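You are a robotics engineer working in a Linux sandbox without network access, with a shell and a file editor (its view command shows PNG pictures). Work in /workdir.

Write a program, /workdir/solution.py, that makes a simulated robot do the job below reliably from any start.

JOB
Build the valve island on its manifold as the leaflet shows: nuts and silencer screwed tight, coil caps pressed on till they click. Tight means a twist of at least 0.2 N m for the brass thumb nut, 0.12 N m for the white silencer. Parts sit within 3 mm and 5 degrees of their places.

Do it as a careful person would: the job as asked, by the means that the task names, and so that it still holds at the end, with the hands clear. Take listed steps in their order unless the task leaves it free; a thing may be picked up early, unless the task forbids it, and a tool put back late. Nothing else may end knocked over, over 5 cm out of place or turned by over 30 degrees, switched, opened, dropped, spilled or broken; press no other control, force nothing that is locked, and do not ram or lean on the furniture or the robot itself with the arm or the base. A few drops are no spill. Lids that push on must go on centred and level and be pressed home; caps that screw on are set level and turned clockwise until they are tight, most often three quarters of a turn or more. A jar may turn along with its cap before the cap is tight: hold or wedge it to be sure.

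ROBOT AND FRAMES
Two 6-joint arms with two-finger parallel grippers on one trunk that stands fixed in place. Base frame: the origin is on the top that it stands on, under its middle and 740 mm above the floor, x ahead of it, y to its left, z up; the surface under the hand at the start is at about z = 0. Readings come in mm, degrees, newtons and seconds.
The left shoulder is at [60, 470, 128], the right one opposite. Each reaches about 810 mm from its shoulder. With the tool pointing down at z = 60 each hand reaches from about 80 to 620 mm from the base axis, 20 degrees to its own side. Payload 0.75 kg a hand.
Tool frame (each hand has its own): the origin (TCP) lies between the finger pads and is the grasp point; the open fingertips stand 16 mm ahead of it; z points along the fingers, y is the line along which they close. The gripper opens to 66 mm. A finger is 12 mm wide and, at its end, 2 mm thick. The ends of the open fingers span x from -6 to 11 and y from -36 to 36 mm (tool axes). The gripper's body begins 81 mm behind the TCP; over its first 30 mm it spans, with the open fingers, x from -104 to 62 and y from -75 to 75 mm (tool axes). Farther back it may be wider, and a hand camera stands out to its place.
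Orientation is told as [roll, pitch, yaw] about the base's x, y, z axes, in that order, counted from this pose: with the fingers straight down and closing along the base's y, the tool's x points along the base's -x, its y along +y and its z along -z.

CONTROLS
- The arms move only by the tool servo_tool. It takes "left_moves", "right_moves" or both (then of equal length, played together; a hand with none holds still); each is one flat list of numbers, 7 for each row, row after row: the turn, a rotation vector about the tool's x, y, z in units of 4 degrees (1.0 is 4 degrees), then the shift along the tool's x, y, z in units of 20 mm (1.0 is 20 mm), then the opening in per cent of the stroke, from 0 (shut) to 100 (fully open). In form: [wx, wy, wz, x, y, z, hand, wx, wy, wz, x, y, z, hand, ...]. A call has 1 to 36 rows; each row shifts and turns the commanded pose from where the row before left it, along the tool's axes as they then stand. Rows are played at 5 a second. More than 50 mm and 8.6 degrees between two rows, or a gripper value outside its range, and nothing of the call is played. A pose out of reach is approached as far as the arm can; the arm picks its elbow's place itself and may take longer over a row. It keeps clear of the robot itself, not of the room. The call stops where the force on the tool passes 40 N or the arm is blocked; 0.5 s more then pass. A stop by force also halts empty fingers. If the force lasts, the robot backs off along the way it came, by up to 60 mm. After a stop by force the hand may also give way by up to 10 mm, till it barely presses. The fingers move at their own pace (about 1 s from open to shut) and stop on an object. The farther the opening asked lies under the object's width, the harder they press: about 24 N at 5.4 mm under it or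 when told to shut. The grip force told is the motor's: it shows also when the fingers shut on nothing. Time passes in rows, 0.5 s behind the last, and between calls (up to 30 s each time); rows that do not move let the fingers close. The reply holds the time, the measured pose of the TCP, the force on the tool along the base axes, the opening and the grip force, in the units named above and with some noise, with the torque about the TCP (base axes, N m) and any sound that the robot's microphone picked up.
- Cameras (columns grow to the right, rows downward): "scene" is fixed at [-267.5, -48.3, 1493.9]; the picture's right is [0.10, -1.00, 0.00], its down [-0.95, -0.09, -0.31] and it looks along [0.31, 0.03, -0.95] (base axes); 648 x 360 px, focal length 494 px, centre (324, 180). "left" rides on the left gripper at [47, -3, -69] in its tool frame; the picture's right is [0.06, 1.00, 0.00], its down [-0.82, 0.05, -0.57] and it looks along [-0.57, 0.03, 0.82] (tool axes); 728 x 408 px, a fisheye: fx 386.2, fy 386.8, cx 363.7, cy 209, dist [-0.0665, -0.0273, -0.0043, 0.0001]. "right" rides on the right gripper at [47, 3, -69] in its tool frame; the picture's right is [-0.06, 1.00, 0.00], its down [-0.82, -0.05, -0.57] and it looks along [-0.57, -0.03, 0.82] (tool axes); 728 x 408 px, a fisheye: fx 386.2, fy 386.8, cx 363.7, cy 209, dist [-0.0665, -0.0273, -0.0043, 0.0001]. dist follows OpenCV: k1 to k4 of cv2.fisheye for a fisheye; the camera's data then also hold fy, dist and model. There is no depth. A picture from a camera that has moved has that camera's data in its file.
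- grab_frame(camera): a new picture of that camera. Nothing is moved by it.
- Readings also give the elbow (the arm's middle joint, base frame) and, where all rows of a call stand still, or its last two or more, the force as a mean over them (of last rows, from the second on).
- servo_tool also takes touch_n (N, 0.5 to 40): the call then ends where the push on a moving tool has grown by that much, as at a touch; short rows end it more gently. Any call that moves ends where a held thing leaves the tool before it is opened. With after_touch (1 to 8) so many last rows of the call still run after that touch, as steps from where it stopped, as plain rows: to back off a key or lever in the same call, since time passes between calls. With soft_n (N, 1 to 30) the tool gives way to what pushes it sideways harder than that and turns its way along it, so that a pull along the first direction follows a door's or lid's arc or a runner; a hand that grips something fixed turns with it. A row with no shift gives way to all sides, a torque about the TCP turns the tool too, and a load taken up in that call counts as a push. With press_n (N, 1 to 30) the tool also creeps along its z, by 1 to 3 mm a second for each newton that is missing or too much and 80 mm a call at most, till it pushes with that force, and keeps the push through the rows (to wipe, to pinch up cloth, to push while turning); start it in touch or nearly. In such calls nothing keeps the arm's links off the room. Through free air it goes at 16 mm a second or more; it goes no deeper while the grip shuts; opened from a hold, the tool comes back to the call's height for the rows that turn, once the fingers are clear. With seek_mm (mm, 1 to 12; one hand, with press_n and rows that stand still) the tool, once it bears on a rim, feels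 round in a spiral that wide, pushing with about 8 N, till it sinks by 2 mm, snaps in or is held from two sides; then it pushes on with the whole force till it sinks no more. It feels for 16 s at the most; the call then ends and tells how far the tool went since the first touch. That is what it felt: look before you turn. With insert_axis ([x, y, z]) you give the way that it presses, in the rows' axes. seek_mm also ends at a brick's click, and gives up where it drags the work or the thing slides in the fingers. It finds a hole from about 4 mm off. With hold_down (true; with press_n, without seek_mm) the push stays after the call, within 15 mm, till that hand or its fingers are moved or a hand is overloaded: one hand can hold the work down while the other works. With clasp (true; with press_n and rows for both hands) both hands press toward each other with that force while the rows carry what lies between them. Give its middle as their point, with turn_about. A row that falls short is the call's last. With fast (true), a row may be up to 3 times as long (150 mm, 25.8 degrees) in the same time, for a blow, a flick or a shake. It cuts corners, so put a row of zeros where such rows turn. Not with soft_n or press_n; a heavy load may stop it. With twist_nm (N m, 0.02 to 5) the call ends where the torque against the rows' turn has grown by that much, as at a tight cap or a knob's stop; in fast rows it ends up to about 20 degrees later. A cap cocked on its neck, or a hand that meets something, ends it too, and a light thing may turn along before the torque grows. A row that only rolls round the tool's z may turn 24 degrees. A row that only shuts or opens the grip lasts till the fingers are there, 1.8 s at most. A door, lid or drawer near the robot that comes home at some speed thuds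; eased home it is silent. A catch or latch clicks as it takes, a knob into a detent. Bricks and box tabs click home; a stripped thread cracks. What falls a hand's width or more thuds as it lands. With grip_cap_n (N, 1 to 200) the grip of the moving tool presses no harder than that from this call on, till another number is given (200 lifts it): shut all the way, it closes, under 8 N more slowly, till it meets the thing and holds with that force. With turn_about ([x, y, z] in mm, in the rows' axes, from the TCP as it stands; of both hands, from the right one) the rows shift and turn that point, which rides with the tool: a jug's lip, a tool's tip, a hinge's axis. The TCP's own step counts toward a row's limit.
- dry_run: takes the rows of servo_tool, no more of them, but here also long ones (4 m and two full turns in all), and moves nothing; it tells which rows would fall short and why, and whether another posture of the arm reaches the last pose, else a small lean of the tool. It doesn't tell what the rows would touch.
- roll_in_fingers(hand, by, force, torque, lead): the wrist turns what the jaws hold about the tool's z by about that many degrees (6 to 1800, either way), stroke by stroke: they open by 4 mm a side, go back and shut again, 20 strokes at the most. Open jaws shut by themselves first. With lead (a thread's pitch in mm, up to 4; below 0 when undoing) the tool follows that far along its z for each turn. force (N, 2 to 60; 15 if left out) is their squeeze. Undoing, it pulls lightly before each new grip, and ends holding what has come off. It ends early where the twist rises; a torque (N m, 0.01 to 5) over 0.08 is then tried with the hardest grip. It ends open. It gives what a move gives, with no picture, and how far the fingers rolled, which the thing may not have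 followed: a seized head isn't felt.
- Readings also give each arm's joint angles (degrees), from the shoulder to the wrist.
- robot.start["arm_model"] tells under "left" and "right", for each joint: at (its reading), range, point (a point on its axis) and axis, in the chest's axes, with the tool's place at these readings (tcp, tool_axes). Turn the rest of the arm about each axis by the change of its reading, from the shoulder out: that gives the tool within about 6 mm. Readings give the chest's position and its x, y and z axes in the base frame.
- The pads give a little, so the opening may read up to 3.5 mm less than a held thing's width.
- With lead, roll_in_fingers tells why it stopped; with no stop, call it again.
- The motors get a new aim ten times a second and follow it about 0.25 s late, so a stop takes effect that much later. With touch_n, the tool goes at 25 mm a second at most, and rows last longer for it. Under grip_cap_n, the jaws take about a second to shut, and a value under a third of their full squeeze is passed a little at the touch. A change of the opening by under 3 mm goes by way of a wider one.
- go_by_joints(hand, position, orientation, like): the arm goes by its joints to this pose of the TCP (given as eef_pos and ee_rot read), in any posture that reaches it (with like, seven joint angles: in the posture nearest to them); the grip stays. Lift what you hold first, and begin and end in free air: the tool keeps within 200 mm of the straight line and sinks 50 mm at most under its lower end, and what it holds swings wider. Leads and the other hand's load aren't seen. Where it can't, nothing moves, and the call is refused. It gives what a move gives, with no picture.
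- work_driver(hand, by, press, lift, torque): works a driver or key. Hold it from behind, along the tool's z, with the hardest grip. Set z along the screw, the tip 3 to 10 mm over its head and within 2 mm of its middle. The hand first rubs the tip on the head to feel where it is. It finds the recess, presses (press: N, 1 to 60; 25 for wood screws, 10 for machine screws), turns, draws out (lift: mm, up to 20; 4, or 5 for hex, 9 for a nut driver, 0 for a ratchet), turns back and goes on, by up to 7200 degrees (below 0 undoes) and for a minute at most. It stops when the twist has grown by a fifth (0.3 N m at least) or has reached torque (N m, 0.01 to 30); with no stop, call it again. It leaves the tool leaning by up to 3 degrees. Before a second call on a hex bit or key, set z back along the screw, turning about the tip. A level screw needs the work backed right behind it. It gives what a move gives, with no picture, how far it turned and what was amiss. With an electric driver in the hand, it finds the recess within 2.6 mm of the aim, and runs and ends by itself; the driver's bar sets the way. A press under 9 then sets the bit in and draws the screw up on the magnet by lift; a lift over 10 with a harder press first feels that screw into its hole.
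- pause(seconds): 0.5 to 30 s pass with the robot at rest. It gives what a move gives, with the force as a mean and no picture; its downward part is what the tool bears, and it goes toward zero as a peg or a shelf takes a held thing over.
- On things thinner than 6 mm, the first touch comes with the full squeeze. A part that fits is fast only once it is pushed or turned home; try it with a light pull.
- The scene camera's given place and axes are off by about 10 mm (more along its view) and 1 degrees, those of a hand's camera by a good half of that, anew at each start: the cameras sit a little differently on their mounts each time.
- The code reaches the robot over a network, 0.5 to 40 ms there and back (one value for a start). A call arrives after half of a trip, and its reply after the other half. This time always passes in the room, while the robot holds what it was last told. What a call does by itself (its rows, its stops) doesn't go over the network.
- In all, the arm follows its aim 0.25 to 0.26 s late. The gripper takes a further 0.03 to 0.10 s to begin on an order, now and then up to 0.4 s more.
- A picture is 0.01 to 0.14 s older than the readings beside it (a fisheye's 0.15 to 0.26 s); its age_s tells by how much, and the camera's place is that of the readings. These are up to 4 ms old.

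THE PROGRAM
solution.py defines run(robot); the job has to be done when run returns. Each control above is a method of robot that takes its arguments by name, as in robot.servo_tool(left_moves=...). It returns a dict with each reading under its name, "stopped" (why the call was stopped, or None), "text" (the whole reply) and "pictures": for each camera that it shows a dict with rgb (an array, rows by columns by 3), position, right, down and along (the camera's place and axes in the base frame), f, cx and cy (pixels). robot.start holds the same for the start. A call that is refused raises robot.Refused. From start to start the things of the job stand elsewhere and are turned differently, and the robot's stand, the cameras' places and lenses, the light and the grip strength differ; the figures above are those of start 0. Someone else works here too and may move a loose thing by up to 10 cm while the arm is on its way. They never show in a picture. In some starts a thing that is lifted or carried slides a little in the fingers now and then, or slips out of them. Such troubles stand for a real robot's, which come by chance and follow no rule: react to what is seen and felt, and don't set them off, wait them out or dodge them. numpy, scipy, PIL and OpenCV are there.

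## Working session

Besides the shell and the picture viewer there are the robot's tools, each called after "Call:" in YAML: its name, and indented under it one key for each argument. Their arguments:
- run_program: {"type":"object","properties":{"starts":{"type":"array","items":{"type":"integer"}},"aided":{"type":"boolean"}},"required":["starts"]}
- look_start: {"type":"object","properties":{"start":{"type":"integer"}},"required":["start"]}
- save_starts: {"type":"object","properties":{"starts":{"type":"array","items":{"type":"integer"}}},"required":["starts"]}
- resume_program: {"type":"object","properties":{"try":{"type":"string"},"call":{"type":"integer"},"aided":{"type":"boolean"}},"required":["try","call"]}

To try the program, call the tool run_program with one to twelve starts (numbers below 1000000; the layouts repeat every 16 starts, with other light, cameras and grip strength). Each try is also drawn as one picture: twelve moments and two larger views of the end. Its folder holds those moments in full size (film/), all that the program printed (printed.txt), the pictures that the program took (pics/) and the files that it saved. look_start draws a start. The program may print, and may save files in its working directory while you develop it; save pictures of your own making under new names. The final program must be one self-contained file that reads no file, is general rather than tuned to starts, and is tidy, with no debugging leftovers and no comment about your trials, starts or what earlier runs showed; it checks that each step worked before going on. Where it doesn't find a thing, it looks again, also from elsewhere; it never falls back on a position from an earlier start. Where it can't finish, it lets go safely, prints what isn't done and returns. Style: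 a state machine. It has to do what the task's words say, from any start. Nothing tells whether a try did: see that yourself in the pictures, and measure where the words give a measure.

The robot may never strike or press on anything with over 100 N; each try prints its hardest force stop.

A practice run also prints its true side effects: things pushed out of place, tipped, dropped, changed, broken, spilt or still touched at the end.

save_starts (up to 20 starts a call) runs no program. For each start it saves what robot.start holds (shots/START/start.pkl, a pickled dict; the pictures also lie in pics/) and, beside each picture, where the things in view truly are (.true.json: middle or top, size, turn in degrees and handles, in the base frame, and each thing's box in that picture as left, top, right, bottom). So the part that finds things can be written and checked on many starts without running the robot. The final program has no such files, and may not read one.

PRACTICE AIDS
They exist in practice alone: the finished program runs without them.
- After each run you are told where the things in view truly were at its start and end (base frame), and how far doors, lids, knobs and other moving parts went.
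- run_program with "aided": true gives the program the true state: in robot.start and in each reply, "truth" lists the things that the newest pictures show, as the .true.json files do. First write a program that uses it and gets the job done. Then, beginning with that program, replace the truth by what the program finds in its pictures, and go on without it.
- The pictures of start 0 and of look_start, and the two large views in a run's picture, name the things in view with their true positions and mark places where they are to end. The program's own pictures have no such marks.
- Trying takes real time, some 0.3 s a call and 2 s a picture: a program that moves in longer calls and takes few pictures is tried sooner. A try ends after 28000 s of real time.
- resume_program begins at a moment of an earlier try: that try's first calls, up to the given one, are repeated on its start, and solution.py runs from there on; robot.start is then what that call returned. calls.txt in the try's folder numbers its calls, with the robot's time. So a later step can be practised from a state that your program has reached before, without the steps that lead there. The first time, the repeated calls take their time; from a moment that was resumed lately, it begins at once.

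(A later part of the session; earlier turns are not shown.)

```bash
cd /workdir && cat src/a_geometry.py src/b_shapes.py
```

```text
"""Builds the valve island of the leaflet with two arms and their hand cameras.

Lengths are in mm, angles in radians unless a name says degrees, poses are 4 x 4 matrices. The joint
readings are some degrees off, so each arm is first calibrated on the manifold; "world" poses are poses in
the frame that both arms then share. A state machine fetches, fits, fastens and checks one part after another.
"""
import functools
import itertools
from contextlib import suppress
from dataclasses import dataclass, field, replace

import cv2
import numpy as np
from scipy.optimize import least_squares
from scipy.spatial.transform import Rotation

cv2.setNumThreads(1)
DEG = np.pi / 180


# ------------------------------------------------------------------------------------------------ geometry

def shift(x=0.0, y=0.0, z=0.0):
    pose = np.eye(4)
    pose[:3, 3] = x, y, z
    return pose


def turn(axis, angle):
    """The turn about the x (0), y (1) or z (2) axis."""
    pose, i, j = np.eye(4), (axis + 1) % 3, (axis + 2) % 3
    pose[i, i] = pose[j, j] = np.cos(angle)
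    pose[j, i], pose[i, j] = np.sin(angle), -np.sin(angle)
    return pose


def from_vector(vector):
    """The pose with this rotation vector (first three numbers) and position (last three)."""
    pose = shift(*vector[3:])
    pose[:3, :3] = cv2.Rodrigues(np.array(vector[:3], float))[0]
    return pose


def to_vector(pose):
    return np.r_[Rotation.from_matrix(pose[:3, :3]).as_rotvec(), pose[:3, 3]]


def about(point, move):
    """The same move with its turn about this point."""
    return shift(*point) @ move @ shift(*np.negative(point))


def turn_onto(start, end):
    """The rotation vector that takes one unit vector onto another."""
    axis = np.cross(start, end)
    return axis * np.arccos(np.clip(start @ end, -1, 1)) / (np.linalg.norm(axis) + 1e-12)


def inverse(pose):
    back = np.eye(4)
    back[:3, :3] = pose[:3, :3].T
    back[:3, 3] = -back[:3, :3] @ pose[:3, 3]
    return back


def apply(pose, points):
    return np.asarray(points, float) @ pose[:3, :3].T + pose[:3, 3]


def heading(pose):
    return np.arctan2(pose[1, 0], pose[0, 0])


def tilt(pose):
    return np.arccos(np.clip(pose[2, 2], -1, 1))


def level(pose):
    return shift(*pose[:3, 3]) @ turn(2, heading(pose))


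def upright(pose):
    return tilt(pose) < 6 * DEG


def apart(a, b):
    """The level distance between two poses."""
    return np.hypot(*(a[:2, 3] - b[:2, 3]))


def straight_way(start, end, step):
    """The poses after start up to end, at most step mm and step degrees apart."""
    move = to_vector(inverse(start) @ end)
    count = 1 + int(max(np.linalg.norm(move[:3]) / DEG, np.linalg.norm(move[3:])) / step)
    return [start @ from_vector(move * k / count) for k in range(1, count + 1)]


def spread(turns_deg, shifts):
    """Six standard deviations for a pose, from one or three for its turns and for its shifts."""
    return np.r_[np.broadcast_to(turns_deg, 3) * DEG, np.broadcast_to(shifts, 3)]


def grid(*axes):
    """All triples from three lists of numbers."""
    return np.stack(np.meshgrid(*axes, indexing="ij"), -1).reshape(-1, 3)


def steps(limit, step):
    return np.arange(-(limit // step), limit // step + 1) * step


DOWN = turn(1, np.pi)
QUARTER_TURNS = [from_vector([*vector, 0, 0, 0]) for vector in Rotation.create_group("O").as_rotvec()]


def tool_pose(position, yaw=0.0, pitch=0.0):
    """Fingers down; the camera looks along yaw, and a pitch leans the fingertips toward its side."""
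    return shift(*position) @ turn(2, yaw) @ turn(1, pitch) @ DOWN


# ---------------------------------------------------------------------------------------------- kinematics

SHOULDERS = {"left": np.array([60.0, 470.0, 128.0]), "right": np.array([60.0, -470.0, 128.0])}
UPPER_ARM, ELBOW_BEND, FOREARM, HAND = 305.86, 11.227 * DEG, 300.0, 199.7
JOINT_RANGE = np.array([[-170, -95, 24, -100, 10, -168], [170, 66, 172, 100, 122, 168]]) * DEG


def forward(side, q):
    """The tool's pose at these joint angles."""
    elbow = shift(*SHOULDERS[side]) @ turn(2, q[0]) @ turn(1, q[1] + ELBOW_BEND) @ shift(z=UPPER_ARM)
    wrist = elbow @ turn(1, q[2] - ELBOW_BEND - np.pi / 2) @ shift(x=FOREARM)
    return wrist @ turn(0, q[3]) @ turn(1, q[4]) @ turn(0, q[5]) @ turn(1, np.pi / 2) @ shift(z=HAND)


def joints_for(side, tool):
    """The joint angles for this pose of the tool; the arm is stretched where the pose is too far."""
    wrist = tool[:3, 3] - HAND * tool[:3, 2] - SHOULDERS[side]
    reach = min(np.linalg.norm(wrist), UPPER_ARM + FOREARM - 1e-6)
    at_shoulder = np.arccos((UPPER_ARM ** 2 + reach ** 2 - FOREARM ** 2) / (2 * UPPER_ARM * reach))
    at_elbow = np.arccos((UPPER_ARM ** 2 + FOREARM ** 2 - reach ** 2) / (2 * UPPER_ARM * FOREARM))
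    waist = np.arctan2(wrist[1], wrist[0])
    shoulder = np.arctan2(np.hypot(*wrist[:2]), wrist[2]) - at_shoulder - ELBOW_BEND
    elbow = np.pi - at_elbow + ELBOW_BEND
    rest = turn(1, np.pi / 2 - shoulder - elbow) @ turn(2, -waist) @ tool @ turn(1, -np.pi / 2)
    return np.array([waist, shoulder, elbow, np.arctan2(rest[1, 0], -rest[2, 0]),
                     np.arccos(np.clip(rest[0, 0], -1, 1)), np.arctan2(rest[0, 1], rest[0, 2])])


def tool_reading(reply, side):
    pose = shift(*reply[side + "_eef_pos"])
    pose[:3, :3] = Rotation.from_euler("xyz", reply[side + "_ee_rot"], degrees=True).as_matrix()
    return pose @ DOWN


def camera_reading(data):
    pose = shift(*data["position"])
    pose[:3, :3] = Rotation.from_matrix(np.c_[data["right"], data["down"], data["along"]]).as_matrix()
    return pose
from a_geometry import *


# -------------------------------------------------------------------------------------------------- shapes

# How the colour changes from inside a thing to outside it.
TONES = {"any": (0, 0, 0), "dark": (0.58, 0.58, 0.58), "light": (-0.58, -0.58, -0.58), "green": (1, -1, 0),
         "yellow": (-0.5, -0.5, 1), "brass": (-1, 0, 1)}
UP = np.array([0.0, 0.0, 1.0])


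class Shape:
    """Boxes and upright posts, with points along the edges that a camera may see of them.

    Each edge point has six vectors: its place, the edge's direction, the normals of the two faces that meet
    there, the way out of the thing and the tone.
    """

    def __init__(self, step=1.0):
        """Straight edges get a point every step, round ones every mm."""
        self.step, self.boxes, self.posts, self.edges = step, [], [], np.zeros((0, 6, 3))

    def members(self, pose):
        """The (shape, pose) pairs that may hide this one's edges."""
        return [(self, pose)] if self.boxes or self.posts else []

    def line(self, start, end, face, other, out, tone):
        start, end = np.array(start, float), np.array(end, float)
        count = max(2, round(np.linalg.norm(end - start) / self.step))
        places = start + np.outer((np.arange(count) + 0.5) / count, end - start)
        rows = np.broadcast_arrays(places, (end - start) / np.linalg.norm(end - start), face, other, out, TONES[tone])
        self.edges = np.r_[self.edges, np.stack(rows, 1)]
        return self

    def rim(self, x, y, z, radius, tone, facing=1, wall=0):
        """A level circle; without a wall it is the mouth of a hole."""
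        count = max(12, round(2 * np.pi * radius))
        angles = np.arange(count) * 2 * np.pi / count
        out = np.c_[np.cos(angles), np.sin(angles), 0 * angles]
        rows = np.broadcast_arrays(out * radius + (x, y, z), np.cross(UP, out), facing * UP, wall * out,
                                   out + wall * facing * UP, TONES[tone])
        self.edges = np.r_[self.edges, np.stack(rows, 1)]
        return self

    def box(self, xs, ys, zs, tone=None):
        ends, axes = np.array([xs, ys, zs], float).T, np.eye(3)
        self.boxes.append(ends)
        for a, i, j in itertools.product(range(3), (0, 1), (0, 1)) if tone else ():
            b, c = (a + 1) % 3, (a + 2) % 3
            corners = ends.copy()
            corners[:, b], corners[:, c] = ends[i, b], ends[j, c]
            face, other = (2 * i - 1) * axes[b], (2 * j - 1) * axes[c]
            self.line(*corners, face, other, face + other, tone)
        return self

    def post(self, x, y, zs, radius, tone=None, rims=(True, True)):
        self.posts.append((np.array([x, y], float), zs, radius, tone))
        for z, facing, wanted in zip(zs, (-1, 1), rims):
            if tone and wanted:
                self.rim(x, y, z, radius, tone, facing, wall=1)
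        return self

    def edges_from(self, eye):
        """Place, direction, way out and tone of the edge points that face this eye."""
        place, along, face, other, out, tone = self.edges.transpose(1, 0, 2)
        first, second = ((eye - place) * face).sum(1) > 0, ((eye - place) * other).sum(1) > 0
        rows = [np.stack([place, along, out, tone * (first != second)[:, None]], 1)[first | second]]
        for centre, zs, radius, tone in self.posts:
            way = eye[:2] - centre
            if tone and np.hypot(*way) > 1.3 * radius:
                heights = np.arange(zs[0] + self.step / 2, zs[1], self.step)
                for sign in (-1, 1):
                    angle = np.arctan2(way[1], way[0]) + sign * np.arccos(radius / np.hypot(*way))
                    out = np.array([np.cos(angle), np.sin(angle), 0])
                    places = np.r_[centre, 0] + radius * out + np.outer(heights, UP)
                    rows.append(np.stack(np.broadcast_arrays(places, UP, out, TONES[tone]), 1))
        return np.concatenate(rows)

    def solids(self):
        """The boxes' low and high corners; the posts' middles, feet, tops and radii."""
        boxes = np.reshape(self.boxes, (-1, 2, 3))
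        posts = np.reshape([(*centre, *zs, radius) for centre, zs, radius, _ in self.posts], (-1, 5))
        return boxes[:, 0], boxes[:, 1], posts[:, :2], *posts[:, 2:].T

    def bounds(self):
        """The middle and half the size of a box round the solids."""
        lows, highs, middles, feet, tops, radii = self.solids
        corners = np.r_[lows, highs, np.c_[middles - radii[:, None], feet], np.c_[middles + radii[:, None], tops]]
        return (corners.min(0) + corners.max(0)) / 2, np.ptp(corners, axis=0) / 2

    def hides(self, eye, points, grow):
        """Which points lie behind or inside the solids, seen from the eye."""
        lows, highs, middles, feet, tops, radii = self.solids
        rays = points - eye + 1e-9
        a, b = (lows - grow - eye) / rays[:, None], (highs + grow - eye) / rays[:, None]
        square, starts = (rays[:, :2] ** 2).sum(1, keepdims=True), eye[:2] - middles
        nearest = -rays[:, :2] @ starts.T / square
        half = np.sqrt(np.maximum(nearest ** 2 - ((starts ** 2).sum(1) - (radii + grow) ** 2) / square, 0))
        c, d = (feet - grow - eye[2]) / rays[:, 2:], (tops + grow - eye[2]) / rays[:, 2:]
        enter = np.hstack([np.minimum(a, b).max(2), np.maximum(nearest - half, np.minimum(c, d))])
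        leave = np.hstack([np.maximum(a, b).min(2), np.minimum(nearest + half, np.maximum(c, d))])
        return ((leave > enter) & (enter < 1) & (leave > 0)).any(1)

    def distance(self, points):
        """How far each point is from the solids; below zero inside them."""
        lows, highs, middles, feet, tops, radii = self.solids
        points = points[:, None]
        beside = np.linalg.norm(points[..., :2] - middles, axis=2) - radii
        above = np.maximum(feet - points[..., 2], points[..., 2] - tops)
        beyond = np.hstack([np.maximum(lows - points, points - highs), np.dstack([beside, above, beside - 1e3])])
        return (np.linalg.norm(np.maximum(beyond, 0), axis=2) + np.minimum(beyond.max(2), 0)).min(1)


class Group:
    """Several (shape, pose) pairs that are looked for as one."""

    def __init__(self, things):
        self.things = things

    def members(self, pose):
        return [(shape, pose @ own) for shape, own in self.things]

    def edges_from(self, eye):
        parts = [(shape.edges_from(apply(inverse(pose), eye)), pose) for shape, pose in self.things]
        return np.concatenate([np.hstack([apply(pose, rows[:, :1]), rows[:, 1:3] @ pose[:3, :3].T, rows[:, 3:]])
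                               for rows, pose in parts])


# The world's origin is on the table under the manifold's middle, with x toward its back and y to the left.
DECK = 32.0
STATIONS = (72.0, 24.0, -24.0, -72.0)
STUD_X, STUD_Y, STUD_SHOULDER, STUD_TOP = -22.0, 120.0, DECK + 26.3, DECK + 50.0
EXHAUST = (27.0, -120.0)
DOWEL_TOP = DECK + 10.7
PLATE_HEIGHT, VALVE_HEIGHT, COIL_HEIGHT, BAR_HEIGHT, REST_HEIGHT = 4.0, 23.0, 30.0, 8.0, 8.0
TUBE_X, TUBE_TOP = 17.0, 63.0
PLUG_SPAN, PIN_TOP = 30, 24.0  # A coil's length with its plug, and a height just over the plug's pins.


def manifold_shape():
    shape = Shape(4).box((-44.9, 44.9), (-144.8, 144.8), (0, DECK), "dark").rim(*EXHAUST, DECK, 6.5, "dark")
    shape.box((-60, -45), (-90, 90), (8, 24)).box((-15, 15), (-170, 170), (0, 7))
    for y in STATIONS:
        for x in (-14, 0, 14):
            shape.rim(x, y, DECK + 0.3, 3.27, "dark")
        for x in (-28, 28):
            shape.post(x, y, (DECK, DOWEL_TOP), 2.5)
    for y in (-STUD_Y, STUD_Y):
        shape.post(STUD_X, y, (DECK, STUD_SHOULDER), 6.9, "any", rims=(False, True))
        shape.post(STUD_X, y, (STUD_SHOULDER, STUD_TOP), 2.9, "any", rims=(False, False))
    return shape


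def plate_shape():
    shape = Shape().box((-34.85, 34.85), (-12.9, 12.9), (0.5, PLATE_HEIGHT - 0.5), "green")
    for x, radius in ((-28, 3.17), (-14, 4.1), (0, 4.1), (14, 4.1), (28, 3.17)):
        shape.rim(x, 0, PLATE_HEIGHT - 0.5, radius, "any")
    return shape


def valve_shape():
    shape = Shape().box((-34.75, 34.75), (-12.8, 12.8), (0, VALVE_HEIGHT), "any")
    shape.box((32.2, 34.75), (-12.8, 12.8), (VALVE_HEIGHT, 26), "any")
    shape.post(TUBE_X, 0, (VALVE_HEIGHT, TUBE_TOP - 2), 4.47, "any", rims=(True, False))
    return shape.rim(TUBE_X, 0, TUBE_TOP - 0.6, 3.6, "any")


def coil_shape():
    shape = Shape().box((-13.87, 13.87), (-12.87, 12.87), (0, COIL_HEIGHT), "any").rim(0, 0, COIL_HEIGHT, 5.2, "any")
    shape.rim(0, 0, 0, 5.2, "any", facing=-1).box((-17.9, -13.87), (-8.8, 8.8), (8.3, 25.9), "any")
    shape.box((-24.9, -17.9), (-2.8, 2.8), (11.6, 12.4), "brass")
    for y in (-5, 5):
        shape.box((-24.9, -17.9), (y - 0.4, y + 0.4), (16.3, 22), "brass")
    return shape


def bar_shape():
    shape = Shape(5).box((-133.9, 133.9), (-7.93, 7.93), (0.2, BAR_HEIGHT - 0.2), "any")
    return shape.rim(-STUD_Y, 0, BAR_HEIGHT, 3.55, "any").rim(STUD_Y, 0, BAR_HEIGHT, 3.55, "any")


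def cap_shape():
    shape = Shape().post(0, 0, (0, 12.2), 9.47, "yellow").post(0, 0, (12.2, 14), 8.05)
    return shape.rim(0, 0, 14, 8.05, "any").rim(0, 0, 0, 4.8, "any", facing=-1)


def nut_shape():
    shape = Shape().post(0, 0, (0, 6.5), 7, "any", rims=(True, False)).post(0, 0, (6.5, 15), 12.55, "brass", rims=(True, False))
    return shape.post(0, 0, (15, 15.8), 11.8).rim(0, 0, 15.8, 12.1, "any").rim(0, 0, 15.8, 3.35, "any")


def silencer_shape():
    shape = Shape().post(0, 0, (0, 10), 6, "dark", rims=(True, False)).post(0, 0, (10, 17), 11.4)
    return shape.post(0, 0, (17, 49.6), 11.47, "any").rim(0, 0, 51.1, 9.9, "any")


def rest_shape():
    """The wooden rest of the clamp bar, which lies along its x on two cross pieces."""
    shape = Shape(3).box((-79, 79), (-7.6, 7.6), (0, 4.5), "yellow")
    return shape.box((-91, -79), (-20, 20), (0, REST_HEIGHT), "yellow").box((79, 91), (-20, 20), (0, REST_HEIGHT), "yellow")


def leaflet_shape():
    """The board in its own plane: x runs up it from the middle of its foot."""
    shape = Shape(4).box((0, 297), (-211, 211), (-4, 0))
    for start, end, out in (((0, -210), (0, 210), (-1, 0, 0)), ((0, 210), (297, 210), (0, 1, 0)),
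                            ((0, -210), (297, -210), (0, -1, 0))):
        shape.line((*start, 0), (*end, 0), UP, 0, out, "light")
    return shape


def robot_shape():
    """The mast, and the room that the robot keeps free round the arms' feet, in its base frame."""
    shape = Shape().post(-10, 0, (0, 45), 50).post(-10, 0, (45, 100), 38).post(-15, 0, (100, 700), 22)
    for x, y, _ in SHOULDERS.values():
        shape.post(x, y, (0, 92), 100).post(x, y, (92, 170), 55)
    return shape


TIPS = np.array([4.0, 0.0, 16.0])  # The point between the fingertips, in the tool's frame.


def finger_shape(width):
    """Three sharp edges of each finger, in the tool's frame."""
    shape = Shape()
    for sign in (-1, 1):
        y = sign * width / 2
        for start, end, out in (((9, y, 16), (-1, y, 16), UP),
                                ((-1.8, y + sign * 0.15, 14), (-15.6, y + sign * 4, -23.5), (-1, 0, 0)),
                                ((9.2, y + sign * 2.7, 14), (14, y + sign * 13.5, -10.5), (1, sign, 0))):
            shape.line(start, end, -UP, 0, out, "dark")
    return shape


def finger_corners(width, sign, z):
    """The corners of a cut through one finger, in the tool's frame."""
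    back = 16 - z
    return [(x, sign * (width / 2 + y), z) for x in (-1.2 - 0.37 * back, 9 + 0.2 * back)
            for y in (0.1 * back, 2 + 0.44 * back)]


@functools.lru_cache
def hand_points(width):
    """Points over the fingers, their rail, the two camera cases and the wrist, in the tool's frame."""
    boxes = [((-22, 22), (-77, 77), (-104, -79)), ((22, 60), (-11, 11), (-91, -71)),
             ((-112, -38), (-22, 22), (-138, -90)), ((-38, 38), (-38, 38), (-220, -104))]
    points = [grid(*(np.linspace(low, high, (high - low) // 18 + 2) for low, high in box)) for box in boxes]
    for sign, back in itertools.product((-1, 1), (0, 4, 9, 15, 22, 30, 39, 49, 60, 72)):
        ys = sign * (width / 2 + np.linspace(0.1 * back, min(2 + 0.44 * back, 28), 2 + back // 25))
        points.append(grid(np.linspace(-1.2 - 0.37 * back, 9 + 0.27 * back, 3 + back // 12), ys, [16 - back]))
    return np.concatenate(points)


def clearance(points, things, limit=20.0):
    """How near the points come to any of these (shape, pose) pairs, up to the limit."""
    for shape, pose in things:
        (middle, half), local = shape.bounds, apply(inverse(pose), points)
        near = local[(np.abs(local - middle) < half + max(limit, 0)).all(1)]
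        limit = min(limit, shape.distance(near).min()) if len(near) else limit
    return limit


MANIFOLD, LEAFLET, BAR_REST, ROBOT = manifold_shape(), leaflet_shape(), rest_shape(), robot_shape()
LEAFLET_LEAN = shift(z=4) @ turn(1, -61 * DEG)
TABLE = np.array([[-415.0, -590.0], [365.0, 590.0]])

# Colours against the table's grey: the ranges of red, green and blue as shares of the greatest, and of that.
COLOURS = {"green": ((0, 0.78), (1, 1), (0, 0.85), (0.25, 9)), "blue": ((0, 0.75), (0, 0.9), (1, 1), (0.3, 9)),
           "yellow": ((0.88, 1), (0.85, 1), (0, 0.62), (0.4, 9)), "brass": ((0.95, 1), (0.6, 1), (0, 0.78), (0.3, 9)),
           "white": ((0.85, 1), (0.85, 1), (0.8, 1), (1.05, 9)), "grey": ((0.85, 1), (0.85, 1), (0.85, 1), (0.62, 9)),
           "black": ((0.8, 1), (0.8, 1), (0.8, 1), (0, 0.85)), "steel": ((0.93, 1), (0.85, 1), (0.75, 1), (0.2, 1.3))}


@dataclass(eq=False)
class Kind:
    """A kind of part. Its frame is at its foot, with x along its length; the fingers close along its y."""
    name: str
    count: int
    shape: Shape
    colour: str
    length: float
    width: float
    top: float
    ends: int  # How many turns about z leave it alike; 0 if it is round.
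    patches: list  # Where its top shows its colour.
    middle: float  # How far over its foot the middle of its main body is.
    hold: float  # How far over its foot the fingertips take it.
    entry: float  # How far over its seat it first meets what guides it.
    handles: tuple  # Where a fallen one can be pinched: x, z, the axis along which the fingers close, and its size there.
    falls: tuple = ()  # How else it can lie, as an axis and degrees; the first is half-way back to upright.
    places: tuple = (0,)  # Where along it the fingertips may take it.
    leans: tuple = (0, -15, 15)  # The hand's pitches in degrees with which it can be fitted.
    raised: float = 0.0  # How far over the table it may lie.
    short: float = 0.0  # How far over its seat it may stop before it is let go, screwed or pressed.
    twist: float = 0.0  # The twist in N m that makes it tight.
    squeeze: float = 200.0  # The most that the fingers press while they turn it; they slip before its thread strips.

    def points(self):
        """Points over its solids."""
        middle, half = self.shape.bounds
        points = middle + grid(*(np.linspace(-size, size, int(size / 3) + 2) for size in half))
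        return points[self.shape.distance(points) < 2]

    def body(self):
        """Its main body alone, which looks alike several ways round."""
        zs, length, width = (2 * self.middle - self.top, self.top), self.length / 2, self.width / 2
        return Shape(2).box((-length, length), (-width, width), zs, "any") if self.ends else Shape().post(0, 0, zs, width, "any")

    def twins(self):
        """The turns that leave its main body much the same, but not the whole part."""
        size = np.array([self.length, self.width, self.top])
        turns = [each for each in QUARTER_TURNS if np.abs(np.abs(each[:3, :3]) @ size - size).max() < 5.5]
        different = {np.rint(each[:3, :3] if self.ends else each[:3, 2]).astype(int).tobytes(): each for each in turns}
        return [about(self.middle * UP, each) for each in different.values()]

    def lying(self, pose):
        """The part turned as in this pose, with the middle of its body over the origin and touching the table."""
        x, y, _ = apply(pose, self.middle * UP)
        return shift(-x, -y, -apply(pose, self.points)[:, 2].min()) @ pose

    def postures(self):
        return [np.eye(4)] + [self.lying(turn(axis, angle * DEG)) for axis, angle in self.falls]


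def valve_kind(name, colour):
    return Kind(name, 2, valve_shape(), colour, 70, 26, VALVE_HEIGHT, 1, list(itertools.product(range(-28, 9, 6), (-8, 0, 8))),
                middle=11.5, hold=10, entry=8, places=(0, -6, 8, -14), falls=((1, -90), (0, 90), (0, -90), (1, 90), (1, -142)),
                handles=((0, 12, 1, 26), (-18, 12, 1, 26), (18, 12, 1, 26), (TUBE_X, 46, 0, 9), (TUBE_X, 46, 1, 9)))


RING = [(np.cos(a), np.sin(a)) for a in np.arange(8) * np.pi / 4]
PLATE = Kind("seal plate", 4, plate_shape(), "green", 70, 26, PLATE_HEIGHT, 2,
             list(itertools.product(range(-28, 29, 7), (-8.5, 8.5))), middle=2, hold=-1, entry=11, raised=14, short=3.5,
             handles=((0, 2, 1, 26), (-22, 2, 1, 26), (22, 2, 1, 26), (0, 2, 2, 3), (-22, 2, 2, 3), (22, 2, 2, 3)))
BLUE_VALVE, SILVER_VALVE = valve_kind("blue valve", "blue"), valve_kind("silver valve", "grey")
BAR = Kind("clamp bar", 1, bar_shape(), "steel", 268, 16, BAR_HEIGHT, 2, [(x, 0) for x in range(-108, 109, 9)],
           middle=4, hold=0.5, entry=STUD_TOP - DECK - PLATE_HEIGHT - VALVE_HEIGHT, leans=(-10,), raised=4, handles=((0, 4, 1, 16),))
NUT = Kind("brass nut", 2, nut_shape(), "brass", 25, 25, 16, 0, [(8 * x, 8 * y) for x, y in RING],
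           middle=11, hold=5, entry=15, places=(-4,), short=6, twist=0.2, handles=((0, 11, 1, 25),), falls=((1, 90), (1, 50), (1, 180)))
SILENCER = Kind("silencer", 1, silencer_shape(), "white", 23, 23, 51, 0, [(5 * x, 5 * y) for x, y in RING],
                middle=34, hold=35, entry=8, places=(-4,), short=3.5, twist=0.12, squeeze=24,
                handles=((0, 38, 1, 23),), falls=((1, 90), (1, 180)))
COIL = Kind("coil", 4, coil_shape(), "black", 28, 26, COIL_HEIGHT, 1, [(9 * x, 9 * y) for x, y in RING],
            middle=15, hold=13, entry=TUBE_TOP - VALVE_HEIGHT, handles=((0, 15, 1, 26), (0, 15, 2, 30)),
            falls=((1, 90), (0, 90), (0, -90), (1, 180), (1, -56)))
CAP = Kind("coil cap", 4, cap_shape(), "yellow", 19, 19, 14, 0, [(0, 0)] + [(3 * x, 3 * y) for x, y in RING],
           middle=7, hold=3, entry=10, short=3, handles=((0, 7, 1, 19), (0, 7, 2, 14)), falls=((1, 90), (1, 180)))
KINDS = (PLATE, BLUE_VALVE, CAP, NUT, BAR, COIL, SILENCER, SILVER_VALVE)


def leaflet_steps():
    """The kinds of part and their seats in the world, in the leaflet's order."""
    plate_top = DECK + PLATE_HEIGHT
    valve_top = plate_top + VALVE_HEIGHT
    valves = (BLUE_VALVE, SILVER_VALVE, SILVER_VALVE, BLUE_VALVE)
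    return [*((PLATE, shift(0, y, DECK)) for y in STATIONS),
            *((kind, shift(0, y, plate_top)) for kind, y in zip(valves, STATIONS)),
            (BAR, shift(STUD_X, 0, valve_top) @ turn(2, np.pi / 2)),
            *((NUT, shift(STUD_X, y, valve_top + BAR_HEIGHT)) for y in (STUD_Y, -STUD_Y)),
            (SILENCER, shift(*EXHAUST, DECK - 8)),
            *((COIL, shift(TUBE_X, y, valve_top)) for y in STATIONS),
            *((CAP, shift(TUBE_X, y, valve_top + COIL_HEIGHT)) for y in STATIONS)]
```

```bash
cd /workdir && cat src/c_vision.py
```

```text
from b_shapes import *


# -------------------------------------------------------------------------------------------------- vision

class Picture:
    """A picture of a hand's fisheye camera, with the camera's pose and the pixels that show no finger."""

    def __init__(self, data, pose, mount, width, grey=150.0):
        self.rgb, self.pose, self.grey, self.kept_slopes = data["rgb"], pose, grey, {}
        self.focal, self.centre, self.bend = np.array([data["f"], data["fy"]]), (data["cx"], data["cy"]), data["dist"]
        self.smooth = cv2.GaussianBlur(self.rgb.astype(np.float32), (0, 0), 0.8)
        self.clear = np.zeros(self.rgb.shape[:2], np.uint8)
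        cv2.circle(self.clear, tuple(map(int, self.centre)), 352, 1, -1)
        self.clear[:3], self.clear[-3:] = 0, 0
        for sign, z in itertools.product((-1, 1), np.arange(16, -56, -8)) if mount is not None else ():
            corners = finger_corners(width, sign, z) + finger_corners(width, sign, z - 8)
            outline = cv2.convexHull(self.project(apply(pose @ inverse(mount), corners)).astype(np.int32))
            cv2.fillConvexPoly(self.clear, outline, 0)
            cv2.polylines(self.clear, [outline], True, 0, 7)

    @property
    def eye(self):
        return self.pose[:3, 3]

    def project(self, points):
        local = (points - self.eye) @ self.pose[:3, :3]
        radius = np.hypot(local[..., 0], local[..., 1]) + 1e-9
        angle = np.minimum(np.arctan2(radius, local[..., 2]), 1.3)
        square, k = angle * angle, self.bend
        scale = angle * (1 + square * (k[0] + square * (k[1] + square * (k[2] + square * k[3])))) / radius
        return local[..., :2] * scale[..., None] * self.focal + self.centre

    def shows(self, pixels):
        return read_at(self.clear, pixels, cv2.INTER_NEAREST) > 0

    def colours(self, points):
        """The colours at these places against the table's grey, and which of the places are in view."""
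        pixels = self.project(points)
        return (read_at(self.smooth, pixels) / self.grey).astype(np.float32), self.shows(pixels)

    def slopes(self, blur):
        """How the blurred colours change across and down the picture."""
        if blur not in self.kept_slopes:
            soft = cv2.GaussianBlur(self.smooth, (0, 0), blur)
            self.kept_slopes = {blur: [cv2.Sobel(soft, -1, *way) / 8 * self.clear[..., None] for way in ((1, 0), (0, 1))]}
        return self.kept_slopes[blur]

    def hidden(self, points, things, grow):
        """Which points lie behind any of these (shape, pose) pairs."""
        behind = np.zeros(len(points), bool)
        if len(points) and things:
            middle = points.mean(0)
            sight, size = middle - self.eye, np.linalg.norm(points - middle, axis=1).max() + grow
            for shape, pose in things:
                centre, half = shape.bounds
                way = apply(pose, centre) - self.eye
                if np.linalg.norm(way - sight * min(1, way @ sight / (sight @ sight))) < np.linalg.norm(half) + size:
                    back = inverse(pose)
                    behind |= shape.hides(apply(back, self.eye), apply(back, points), grow)
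        return behind

    def edge_rows(self, shape, pose, others=(), every=1):
        """The shape's edge points that are in view, in its own frame."""
        rows = shape.edges_from(apply(inverse(pose), self.eye))[::every]
        rows = rows[self.shows(self.project(apply(pose, rows[:, 0])))]
        places = apply(pose, rows[:, 0])
        return rows[~(self.hidden(places, shape.members(pose), -0.25) | self.hidden(places, others, 0.3))]

    def trace(self, rows, pose):
        """The places of these edge points, their pixels, their outward normals in the picture and their tones."""
        places = apply(pose, rows[:, :1] + 0.1 * rows[:, :3] * [[0], [1], [1]])
        pixels, along, out = self.project(places).transpose(1, 0, 2)
        normals = (along - pixels)[:, ::-1] * (1, -1)
        normals /= np.linalg.norm(normals, axis=1, keepdims=True) + 1e-12
        normals[(normals * (out - pixels)).sum(1) < 0] *= -1
        return places[:, 0], pixels, normals, rows[:, 3]

    def edges(self, shape, pose, others=(), every=1):
        return self.trace(self.edge_rows(shape, pose, others, every), pose)

    def nearest_edges(self, pixels, normals, tones, reach):
        """How far along each normal the likeliest edge of that tone lies, and how sharp it is (0 to 1)."""
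        steps = np.arange(-reach - 1.5, reach + 1.6, 0.5)
        colours = read_at(self.smooth, pixels[:, None] + normals[:, None] * steps[:, None], cv2.INTER_CUBIC)
        rise = toned(colours[:, 2:] - colours[:, :-2], tones[:, None])
        before, at, after, steps = rise[:, :-2], rise[:, 1:-1], rise[:, 2:], steps[2:-2]
        sharp = np.where((at > before) & (at >= after) & (at > 1.5), at / (np.abs(at) + 8), 0)
        best = np.arange(len(at)), (sharp * np.exp(-(steps / reach) ** 2)).argmax(1)
        bend = np.minimum(before[best] - 2 * at[best] + after[best], -1e-6)
        return np.where(sharp[best] > 0, steps[best[1]] + 0.25 * (before - after)[best] / bend, 0), sharp[best]


def read_at(image, pixels, mode=cv2.INTER_LINEAR):
    if pixels.size == 0:
        return np.zeros(pixels.shape[:-1] + image.shape[2:], image.dtype)
    grid = pixels.astype(np.float32).reshape(-1, pixels.shape[-2], 2)
    return cv2.remap(image, grid, None, mode).reshape(pixels.shape[:-1] + image.shape[2:])


def toned(change, tones, plain=1.0):
    """A colour change measured along the tone, or its size where there is no tone."""
    return np.where(tones.any(-1), (change * tones).sum(-1), plain * np.linalg.norm(change, axis=-1))


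@dataclass
class Fit:
    """A pose, what the edges say of it (an information matrix in its own axes) and the share of them found."""
    pose: np.ndarray
    information: np.ndarray
    support: float
    points: int

    @property
    def evidence(self):
        return (self.support - 0.4) * self.points


def fit(views, pose, doubt, others=(), reaches=(6, 4, 3, 2, 2), about=None):
    """Moves the pose till the shapes' edges lie on those of the pictures; views are (picture, shape) pairs.

    doubt holds the standard deviations of the pose's departure from about (by default, where it starts).
    """
    about, prior = pose if about is None else about, np.diag(1 / doubt ** 2)
    for count, reach in enumerate(reaches):
        if count % 3 == 0:
            in_view = [(picture, picture.edge_rows(shape, pose, others)) for picture, shape in views]
        rows = []
        for picture, edge_rows in in_view:
            places, pixels, normals, tones = picture.trace(edge_rows, pose)
            pulls = ((picture.project(places + 0.01 * pose[:3, :3].T[:, None]) - pixels) * normals).sum(2).T / 0.01
            if len(places):
                rows.append(np.c_[np.cross(apply(inverse(pose), places), pulls), pulls,
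                                  np.stack(picture.nearest_edges(pixels, normals, tones, reach), 1)])
        if not rows:
            return Fit(pose, np.zeros((6, 6)), 0.0, 0)
        rows = np.concatenate(rows)
        slopes, gaps, sharp = rows[:, :6], rows[:, 6], rows[:, 7]
        departure, step = to_vector(inverse(about) @ pose), np.zeros(6)
        for scale in np.maximum(reach / np.arange(2, 6), 0.5):
            weights = sharp / (1 + ((gaps - slopes @ step) / scale) ** 2) ** 2 / (2 * scale) ** 2
            information = slopes.T @ (slopes * weights[:, None])
            step = np.linalg.solve(information + prior, slopes.T @ (weights * gaps) - prior @ departure)
        pose = pose @ from_vector(step)
    found = (np.abs(gaps - slopes @ step) < 1) * np.minimum(2 * sharp, 1)
    return Fit(pose, information, found.mean(), len(found))


def scan(views, poses, offsets, blur, others=(), every=2):
    """For each pose, the offset that lays the shapes best on the pictures' edges: (score, pose), best first."""
    results = []
    for pose in poses:
        total, count = np.zeros(len(offsets)), 1
        for picture, shape in views:
            across, down = picture.slopes(blur)
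            places, _, normals, tones = picture.edges(shape, pose, others, every)
            pixels = picture.project(places + offsets[:, None])
            rise = toned(read_at(across, pixels) * normals[:, :1] + read_at(down, pixels) * normals[:, 1:], tones, 0.5)
            total, count = total + (rise / (np.abs(rise) + 2)).sum(1), count + len(places)
        results.append((total.max() / count, shift(*offsets[total.argmax()]) @ pose))
    return sorted(results, key=lambda result: -result[0])


def adjoint(pose):
    """Carries a small turn and shift from the pose's axes into those that it is given in."""
    matrix = np.kron(np.eye(2), pose[:3, :3])
    matrix[3:, :3] = np.cross(pose[:3, 3], pose[:3, :3].T).T
    return matrix


def find_manifold(picture):
    """Searches the middle of the table, in a picture whose pose is only roughly known."""
    views, cells = [(picture, MANIFOLD)], np.arange(-105, 106, 70)
    poses = [shift(320 + x, y) @ turn(2, yaw * DEG) for x, y, yaw in grid(cells, cells, steps(20, 4))]
    starts = scan(views, poses, grid(steps(35, 5), steps(35, 5), [0]), blur=2.5, every=6)
    return max((fit(views, pose, spread(5, 30), reaches=(14, 12, 10, 8, 6, 4, 3, 2, 2)) for _, pose in starts[:14]),
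               key=lambda found: found.support)


def find_leaflet(pictures):
    """The pose of the board, which leans back behind the manifold."""
    poses = [shift(x=150) @ turn(2, yaw * DEG) @ LEAFLET_LEAN for yaw in steps(12, 1.5)]
    return scan([(picture, LEAFLET) for picture in pictures], poses, grid(steps(60, 3), steps(120, 6), [0]), 3, every=4)[0][1]


def find_bar_rest(pictures):
    """The pose of the rest, which lies before the manifold."""
    poses = [shift(x=-125) @ turn(2, (90 + yaw) * DEG) for yaw in steps(6, 2)]
    return scan([(picture, BAR_REST) for picture in pictures], poses, grid(steps(30, 2), steps(40, 2), [0]), 2, every=4)[0][1]


def has_colour(colours, name):
    most = colours.max(-1, keepdims=True)
    values, (low, high) = np.concatenate([colours / (most + 1e-9), most], -1), np.transpose(COLOURS[name])
    return ((values >= low - 1e-4) & (values <= high + 1e-4)).all(-1)


def outline_scores(picture, kind, points, scale):
    """How well the outline and colour of the kind's top show round each point of a square grid, and at what yaw."""
    colours, seen = picture.colours(points)
    coloured = has_colour(colours, kind.colour) & seen
    layers = np.dstack([np.log(colours + 0.05), coloured]).astype(np.float32)
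    layers[~seen, :3] = np.nan
    long, wide, middle = kind.length / scale, kind.width / scale, (len(points) - 1) / 2
    best, best_yaw = np.zeros((2, *seen.shape), np.float32)
    span = 1 if not kind.ends else 90 if kind.length < 1.2 * kind.width else 180
    for yaw in np.arange(0, span, min(12, 900 / kind.length)) if coloured.sum() > 0.3 * long * wide else ():
        rotate = cv2.getRotationMatrix2D((middle, middle), -yaw, 1)
        turned = cv2.warpAffine(layers, rotate, seen.shape)
        score = cv2.blur(turned[..., 3], (round(0.7 * wide), round(0.8 * long)))
        for way, half, size in ((0, long / 2, (round(0.7 * wide), 1)), (1, wide / 2, (1, round(0.8 * long)))):
            change = cv2.transform(cv2.absdiff(np.roll(turned, 1, way), np.roll(turned, -1, way)), np.c_[1.0, 1, 1, 0])
            cv2.patchNaNs(change, 0)
            side = cv2.blur(change / (change + 0.3), size)
            ends = np.roll(side, round(half), way) * np.roll(side, -round(half), way)
            score *= np.sqrt(np.maximum(ends, 0))
        score = cv2.warpAffine(score, rotate, seen.shape, flags=cv2.WARP_INVERSE_MAP + cv2.INTER_LINEAR)
        best_yaw[score > best] = yaw * DEG
        best = np.maximum(best, score)
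    return best, best_yaw, seen


def spot(pictures, kind, height, others, near=None):
    """Poses at this height where the pictures agree that such a part may stand; near a pose, if one is given."""
    scale, radius = 3.0 if kind.length > 50 else 2.0, 370 if near is None else 200
    size = np.r_[np.ptp(TABLE, axis=0) / scale + 1].astype(int)
    total, views, best, best_yaw = np.zeros((4, *size), np.float32)
    axis = steps(radius, scale)
    for picture in pictures:
        middle = np.round(((picture.pose if near is None else near)[:2, 3] - TABLE[0]) / scale).astype(int)
        x, y = TABLE[0] + scale * middle
        points = grid(x + axis, y + axis, [kind.top + height]).reshape(len(axis), len(axis), 3)
        score, yaw, seen = outline_scores(picture, kind, points, scale)
        coarse = points[::5, ::5]
        free = ~picture.hidden(coarse.reshape(-1, 3), others, -4).reshape(coarse.shape[:2])
        seen &= cv2.resize(free.astype(np.uint8), seen.shape, interpolation=cv2.INTER_NEAREST) > 0
        weight = cv2.erode(seen.astype(np.float32), np.ones((round(20 / scale),) * 2))
        weight *= (np.hypot(*np.meshgrid(axis, axis)) < radius) / np.linalg.norm(points - picture.eye, axis=2) ** 3
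        onto_table = np.c_[np.eye(2), middle[::-1] - len(axis) // 2]
        score, yaw, weight = (cv2.warpAffine(layer, onto_table, size[::-1], flags=cv2.INTER_NEAREST)
                              for layer in (score, yaw, weight))
        total += weight * cv2.GaussianBlur(cv2.dilate(score, np.ones((3, 3))), (3, 3), 0)
        views += weight
        best_yaw = np.where(weight * score ** 3 > best, yaw, best_yaw)
        best = np.maximum(best, weight * score ** 3)
    score = total / (views + 0.2 / 400 ** 3)
    peaks = np.argwhere((score > 0.12) & (score == cv2.dilate(score, np.ones((9, 9)))))
    return [(score[i, j], shift(*TABLE[0] + (scale * i, scale * j), height) @ turn(2, best_yaw[i, j])) for i, j in peaks]


def spot_bar(pictures, others):
    """Poses where a dark ridge of the bar's size crosses the table."""
    axis = steps(660, 3)
    points = grid(axis, axis, [BAR_HEIGHT]).reshape(len(axis), len(axis), 3)
    on_table = ((points[..., :2] > TABLE[0]) & (points[..., :2] < TABLE[1])).all(2)
    shade, nearest = np.full(on_table.shape, np.nan, np.float32), np.full(on_table.shape, 550.0)
    for picture in pictures:
        colours, seen = picture.colours(points)
        distance = np.linalg.norm(points - picture.eye, axis=2)
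        seen &= on_table & (distance < nearest)
        seen[seen] = ~picture.hidden(points[seen], others, 3)
        shade[seen], nearest[seen] = np.log(colours[seen].mean(1) + 0.05), distance[seen]
    found, middle = [], (len(axis) - 1) / 2
    for yaw in np.arange(0, 180, 1.5):
        turned = cv2.warpAffine(shade, cv2.getRotationMatrix2D((middle, middle), -yaw, 1), shade.shape)
        beside, inside = ([np.roll(turned, way * cells, 1) for way in (-1, 1)] for cells in (5, 1))
        ridge = np.minimum(*beside) - np.maximum(*inside)
        score = cv2.blur(np.nan_to_num(ridge / (np.abs(ridge) + 0.1)), (3, round(BAR.length / 3)))
        i, j = np.unravel_index(score.argmax(), score.shape)
        found.append((score[i, j], turn(2, yaw * DEG) @ shift(axis[i], axis[j], BAR.raised)))
    return found


def spot_fallen(pictures, kind, others, last):
    """Poses at any height where a dropped part may lie; those near the ground and its last pose, if any, score best."""
    if kind is BAR:
        start = shift(x=-80) @ turn(2, np.pi / 2) if last is None else shift(z=-last[2, 3]) @ level(last)
        poses = [start @ turn(2, yaw * DEG) @ turn(1, pitch * DEG) for yaw in steps(16, 2) for pitch in steps(15, 3)]
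        offsets = grid([0], steps(80, 2.5), np.arange(0, 70, 3.5)) @ start[:3, :3].T
        return scan([(picture, kind.shape) for picture in pictures], poses, offsets, 2.5, every=5)
    seeds, half = [], min(kind.top, kind.width) / 2
    outline = replace(kind, length=2 * (kind.top - kind.middle), ends=2) if kind is SILENCER else kind
    for height in (-40, -30, -20, -10, 0, 10, 21, DECK, 45, 59, 72):
        for score, pose in spot(pictures, outline, height, others, last) if 3 < kind.top + height < 95 else ():
            middle = apply(pose, [(kind.top - half) * UP])
            room = min(middle[0, 2], clearance(middle, others, 100))
            if room > max(half - 5, 0):
                cost = max(0, room - half - 8) / 100 + (0 if last is None else apart(pose, last) / 600)
                seeds.append((score - cost, pose))
    return seeds


def weigh_colour(found, pictures, kind, others):
    """Lowers a fit's support where too little of the part's top, or of a fallen one's body, has its colour."""
    stands, share = bool(tilt(found.pose) < 20 * DEG), 0.0
    points = apply(found.pose, [(x, y, kind.top + 0.5 if stands else kind.middle) for x, y in kind.patches])
    for picture in pictures:
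        colours, seen = picture.colours(points)
        seen &= ~picture.hidden(points, [(kind.shape, found.pose)] * stands + others, 0)
        share = max(share, has_colour(colours[seen], kind.colour).sum() / max(seen.sum(), 0.4 * len(points)))
    return replace(found, support=found.support * min(1.0, share / (0.7 if stands else 0.5)))


def examine(pictures, kind, pose, others, slack=6.0):
    """Fits a loose part that stands within slack of this pose. Its support counts its colour too."""
    views = [(picture, kind.shape) for picture in pictures]
    if kind is BAR:
        poses = [pose @ turn(2, yaw * DEG) @ turn(1, pitch * DEG) for yaw in steps(3, 1) for pitch in steps(2.5, 2.5)]
        offsets = grid(steps(3 * slack, 3), steps(slack + 4, 1.25), steps(4, 4))
        starts = [start @ shift(z=4) @ turn(0, roll * DEG) @ shift(z=-4) for roll in (0, -28, 28)
                  for _, start in scan(views, poses, offsets @ level(pose)[:3, :3].T, 1.2, others, every=3)[:2]]
    else:
        swing = min((slack + 4) / kind.length, 0.4) if kind.ends else 0
        poses = [pose @ turn(2, yaw) for yaw in steps(swing, 0.08)]
        starts = [scan(views, poses, grid(steps(slack, 1.2), steps(slack, 1.2), [0]), 1.5, others, every=3)[0][1], pose]
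    doubt = spread((3, 2, 3) if kind is BAR or not upright(pose) else (0.4, 0.4, 5), (5, 5, 6 if kind.raised else 2))
    found = max((fit(views, start, doubt, others, reaches=(5, 3, 2, 2)) for start in starts),
                key=lambda each: each.support - 0.12 * tilt(each.pose))
    if kind is BAR:
        slid = scan(views, [found.pose], np.outer(steps(60, 1), found.pose[:3, 0]), 1.2, others, every=1)[0][1]
        found = max(found, fit(views, slid, doubt, others, reaches=(5, 3, 2, 2)), key=lambda each: each.support)
    return weigh_colour(found, pictures, kind, others)


def identify(pictures, kind, pose, others):
    """Examines the part each way round that the outline of its top allows, and takes the likeliest."""
    count = 1 if kind.ends != 1 or not upright(pose) else 4 if kind is COIL else 2
    fits = [examine(pictures, kind, pose @ turn(2, 2 * np.pi * k / count), others) for k in range(count)]
    return max(fits, key=lambda each: each.evidence)


def examine_fallen(pictures, kind, pose, others, slanted):
    """Fits a part that lies flat on any side near this pose, or slanted too: first its body, then which way round it is."""
    views, middle = [(picture, kind.body) for picture in pictures], kind.middle * UP
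    rolls, reach = range(0, 180 if kind is PLATE else 90 if kind.ends else 1, 30), max(9, kind.length / 5)
    turns = grid(range(0, 360, 18), (0, 25, 50, 75), rolls) if slanted else grid(range(0, 180, 15), (0, 90), [0])
    poses = [pose @ about(middle, turn(2, yaw) @ turn(1, pitch) @ turn(0, roll)) for yaw, pitch, roll in turns * DEG]
    fits = []
    for _, start in scan(views, poses, grid(*[steps(reach, reach / 3)] * 3), 3, others, every=3)[:6 if slanted else 2]:
        for size in (12, 12, 6, 6):
            poses = [start] + [start @ about(middle, turn(axis, way * size * DEG)) for axis in range(3) for way in (-1, 1)]
            start = scan(views, poses, grid(*[steps(size / 3, size / 6)] * 3), size / 4, others)[0][1]
        fits.append(fit(views, start, spread(8, 5), others))
    found = max(fits, key=lambda each: each.evidence)
    if found.support > 0.4:
        poses = [pose for pose in (found.pose @ twin for twin in kind.twins) if kind.falls or pose[2, 2] >= 0]
        fits = [fit([(picture, kind.shape) for picture in pictures], pose, spread(5, 4), others) for pose in poses]
        found = max(fits, key=lambda each: each.evidence)
    return weigh_colour(found, pictures, kind, others)


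class Calibration:
    """Where an arm's tool and camera truly are in the world, given its joint readings."""

    DOUBT = np.r_[np.array([30, 0.5, 0.5, 4, 4, 4]) * DEG, 1000, 1000, 15]
    WOBBLE = spread(0.12, 0.35)

    def __init__(self, side, told_mount):
        self.side, self.told_mount, self.seen_mount = side, told_mount, told_mount
        self.sightings, self.grey = [], 150.0
        self.adopt(np.zeros(15))

    def adopt(self, values):
        """The values: the base's yaw, five joint offsets, the base's place, the camera's move on its mount."""
        self.values, self.offsets = values, np.r_[0, values[1:6]]
        self.base = shift(*values[6:9]) @ turn(2, values[0])
        self.mount = from_vector(values[9:]) @ self.seen_mount

    def tool(self, q):
        return self.base @ forward(self.side, q + self.offsets)

    def joints(self, tool):
        return joints_for(self.side, inverse(self.base) @ tool) - self.offsets

    def joints_in(self, data):
        return joints_for(self.side, camera_reading(data) @ inverse(self.told_mount))

    def picture(self, data, width):
        return Picture(data, self.tool(self.joints_in(data)) @ self.mount, self.mount, width, self.grey)

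    def see_fingers(self, shots):
        """Finds the camera's place on the tool from (picture data, opening) pairs."""
        views = [(Picture(data, self.told_mount, None, width), finger_shape(width)) for data, width in shots]
        start = scan(views, [np.eye(4)], grid(steps(12, 1), steps(12, 1), steps(24, 2)), blur=2.5, every=4)[0][1]
        found = fit(views, start, spread(0.6, 8), reaches=(10, 8, 6, 4, 3, 2, 2))
        self.seen_mount = inverse(found.pose) @ self.told_mount
        self.adopt(self.values)
        return found.support > 0.6

    def see_manifold(self, data, picture, found):
        """Adds a view in which the manifold was found, and fits the values to all such views."""
        camera = inverse(found.pose) @ picture.pose
        carry = adjoint(inverse(camera))
        covariance = carry @ np.linalg.inv(found.information + np.diag(1 / spread(5, 30) ** 2)) @ carry.T
        weights = np.linalg.inv(np.linalg.cholesky(covariance + np.diag(self.WOBBLE ** 2)))
        if not self.sightings:
            base = inverse(shift(*found.pose[:2, 3]) @ turn(2, heading(found.pose)))
            self.adopt(np.r_[heading(base), np.zeros(5), base[:3, 3], np.zeros(6)])
        self.sightings.append((self.joints_in(data), camera, weights))

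        def misfit(values):
            self.adopt(values)
            gaps = [w @ to_vector(inverse(self.tool(q) @ self.mount) @ seen) for q, seen, w in self.sightings]
            return np.concatenate([*gaps, values[:9] / self.DOUBT, values[9:] / spread(0.3, 0.25)])

        scale = np.r_[[DEG] * 6, [4] * 3, spread(1, 4)]
        self.adopt(least_squares(misfit, self.values, loss="soft_l1", x_scale=scale, ftol=1e-4).x)
```

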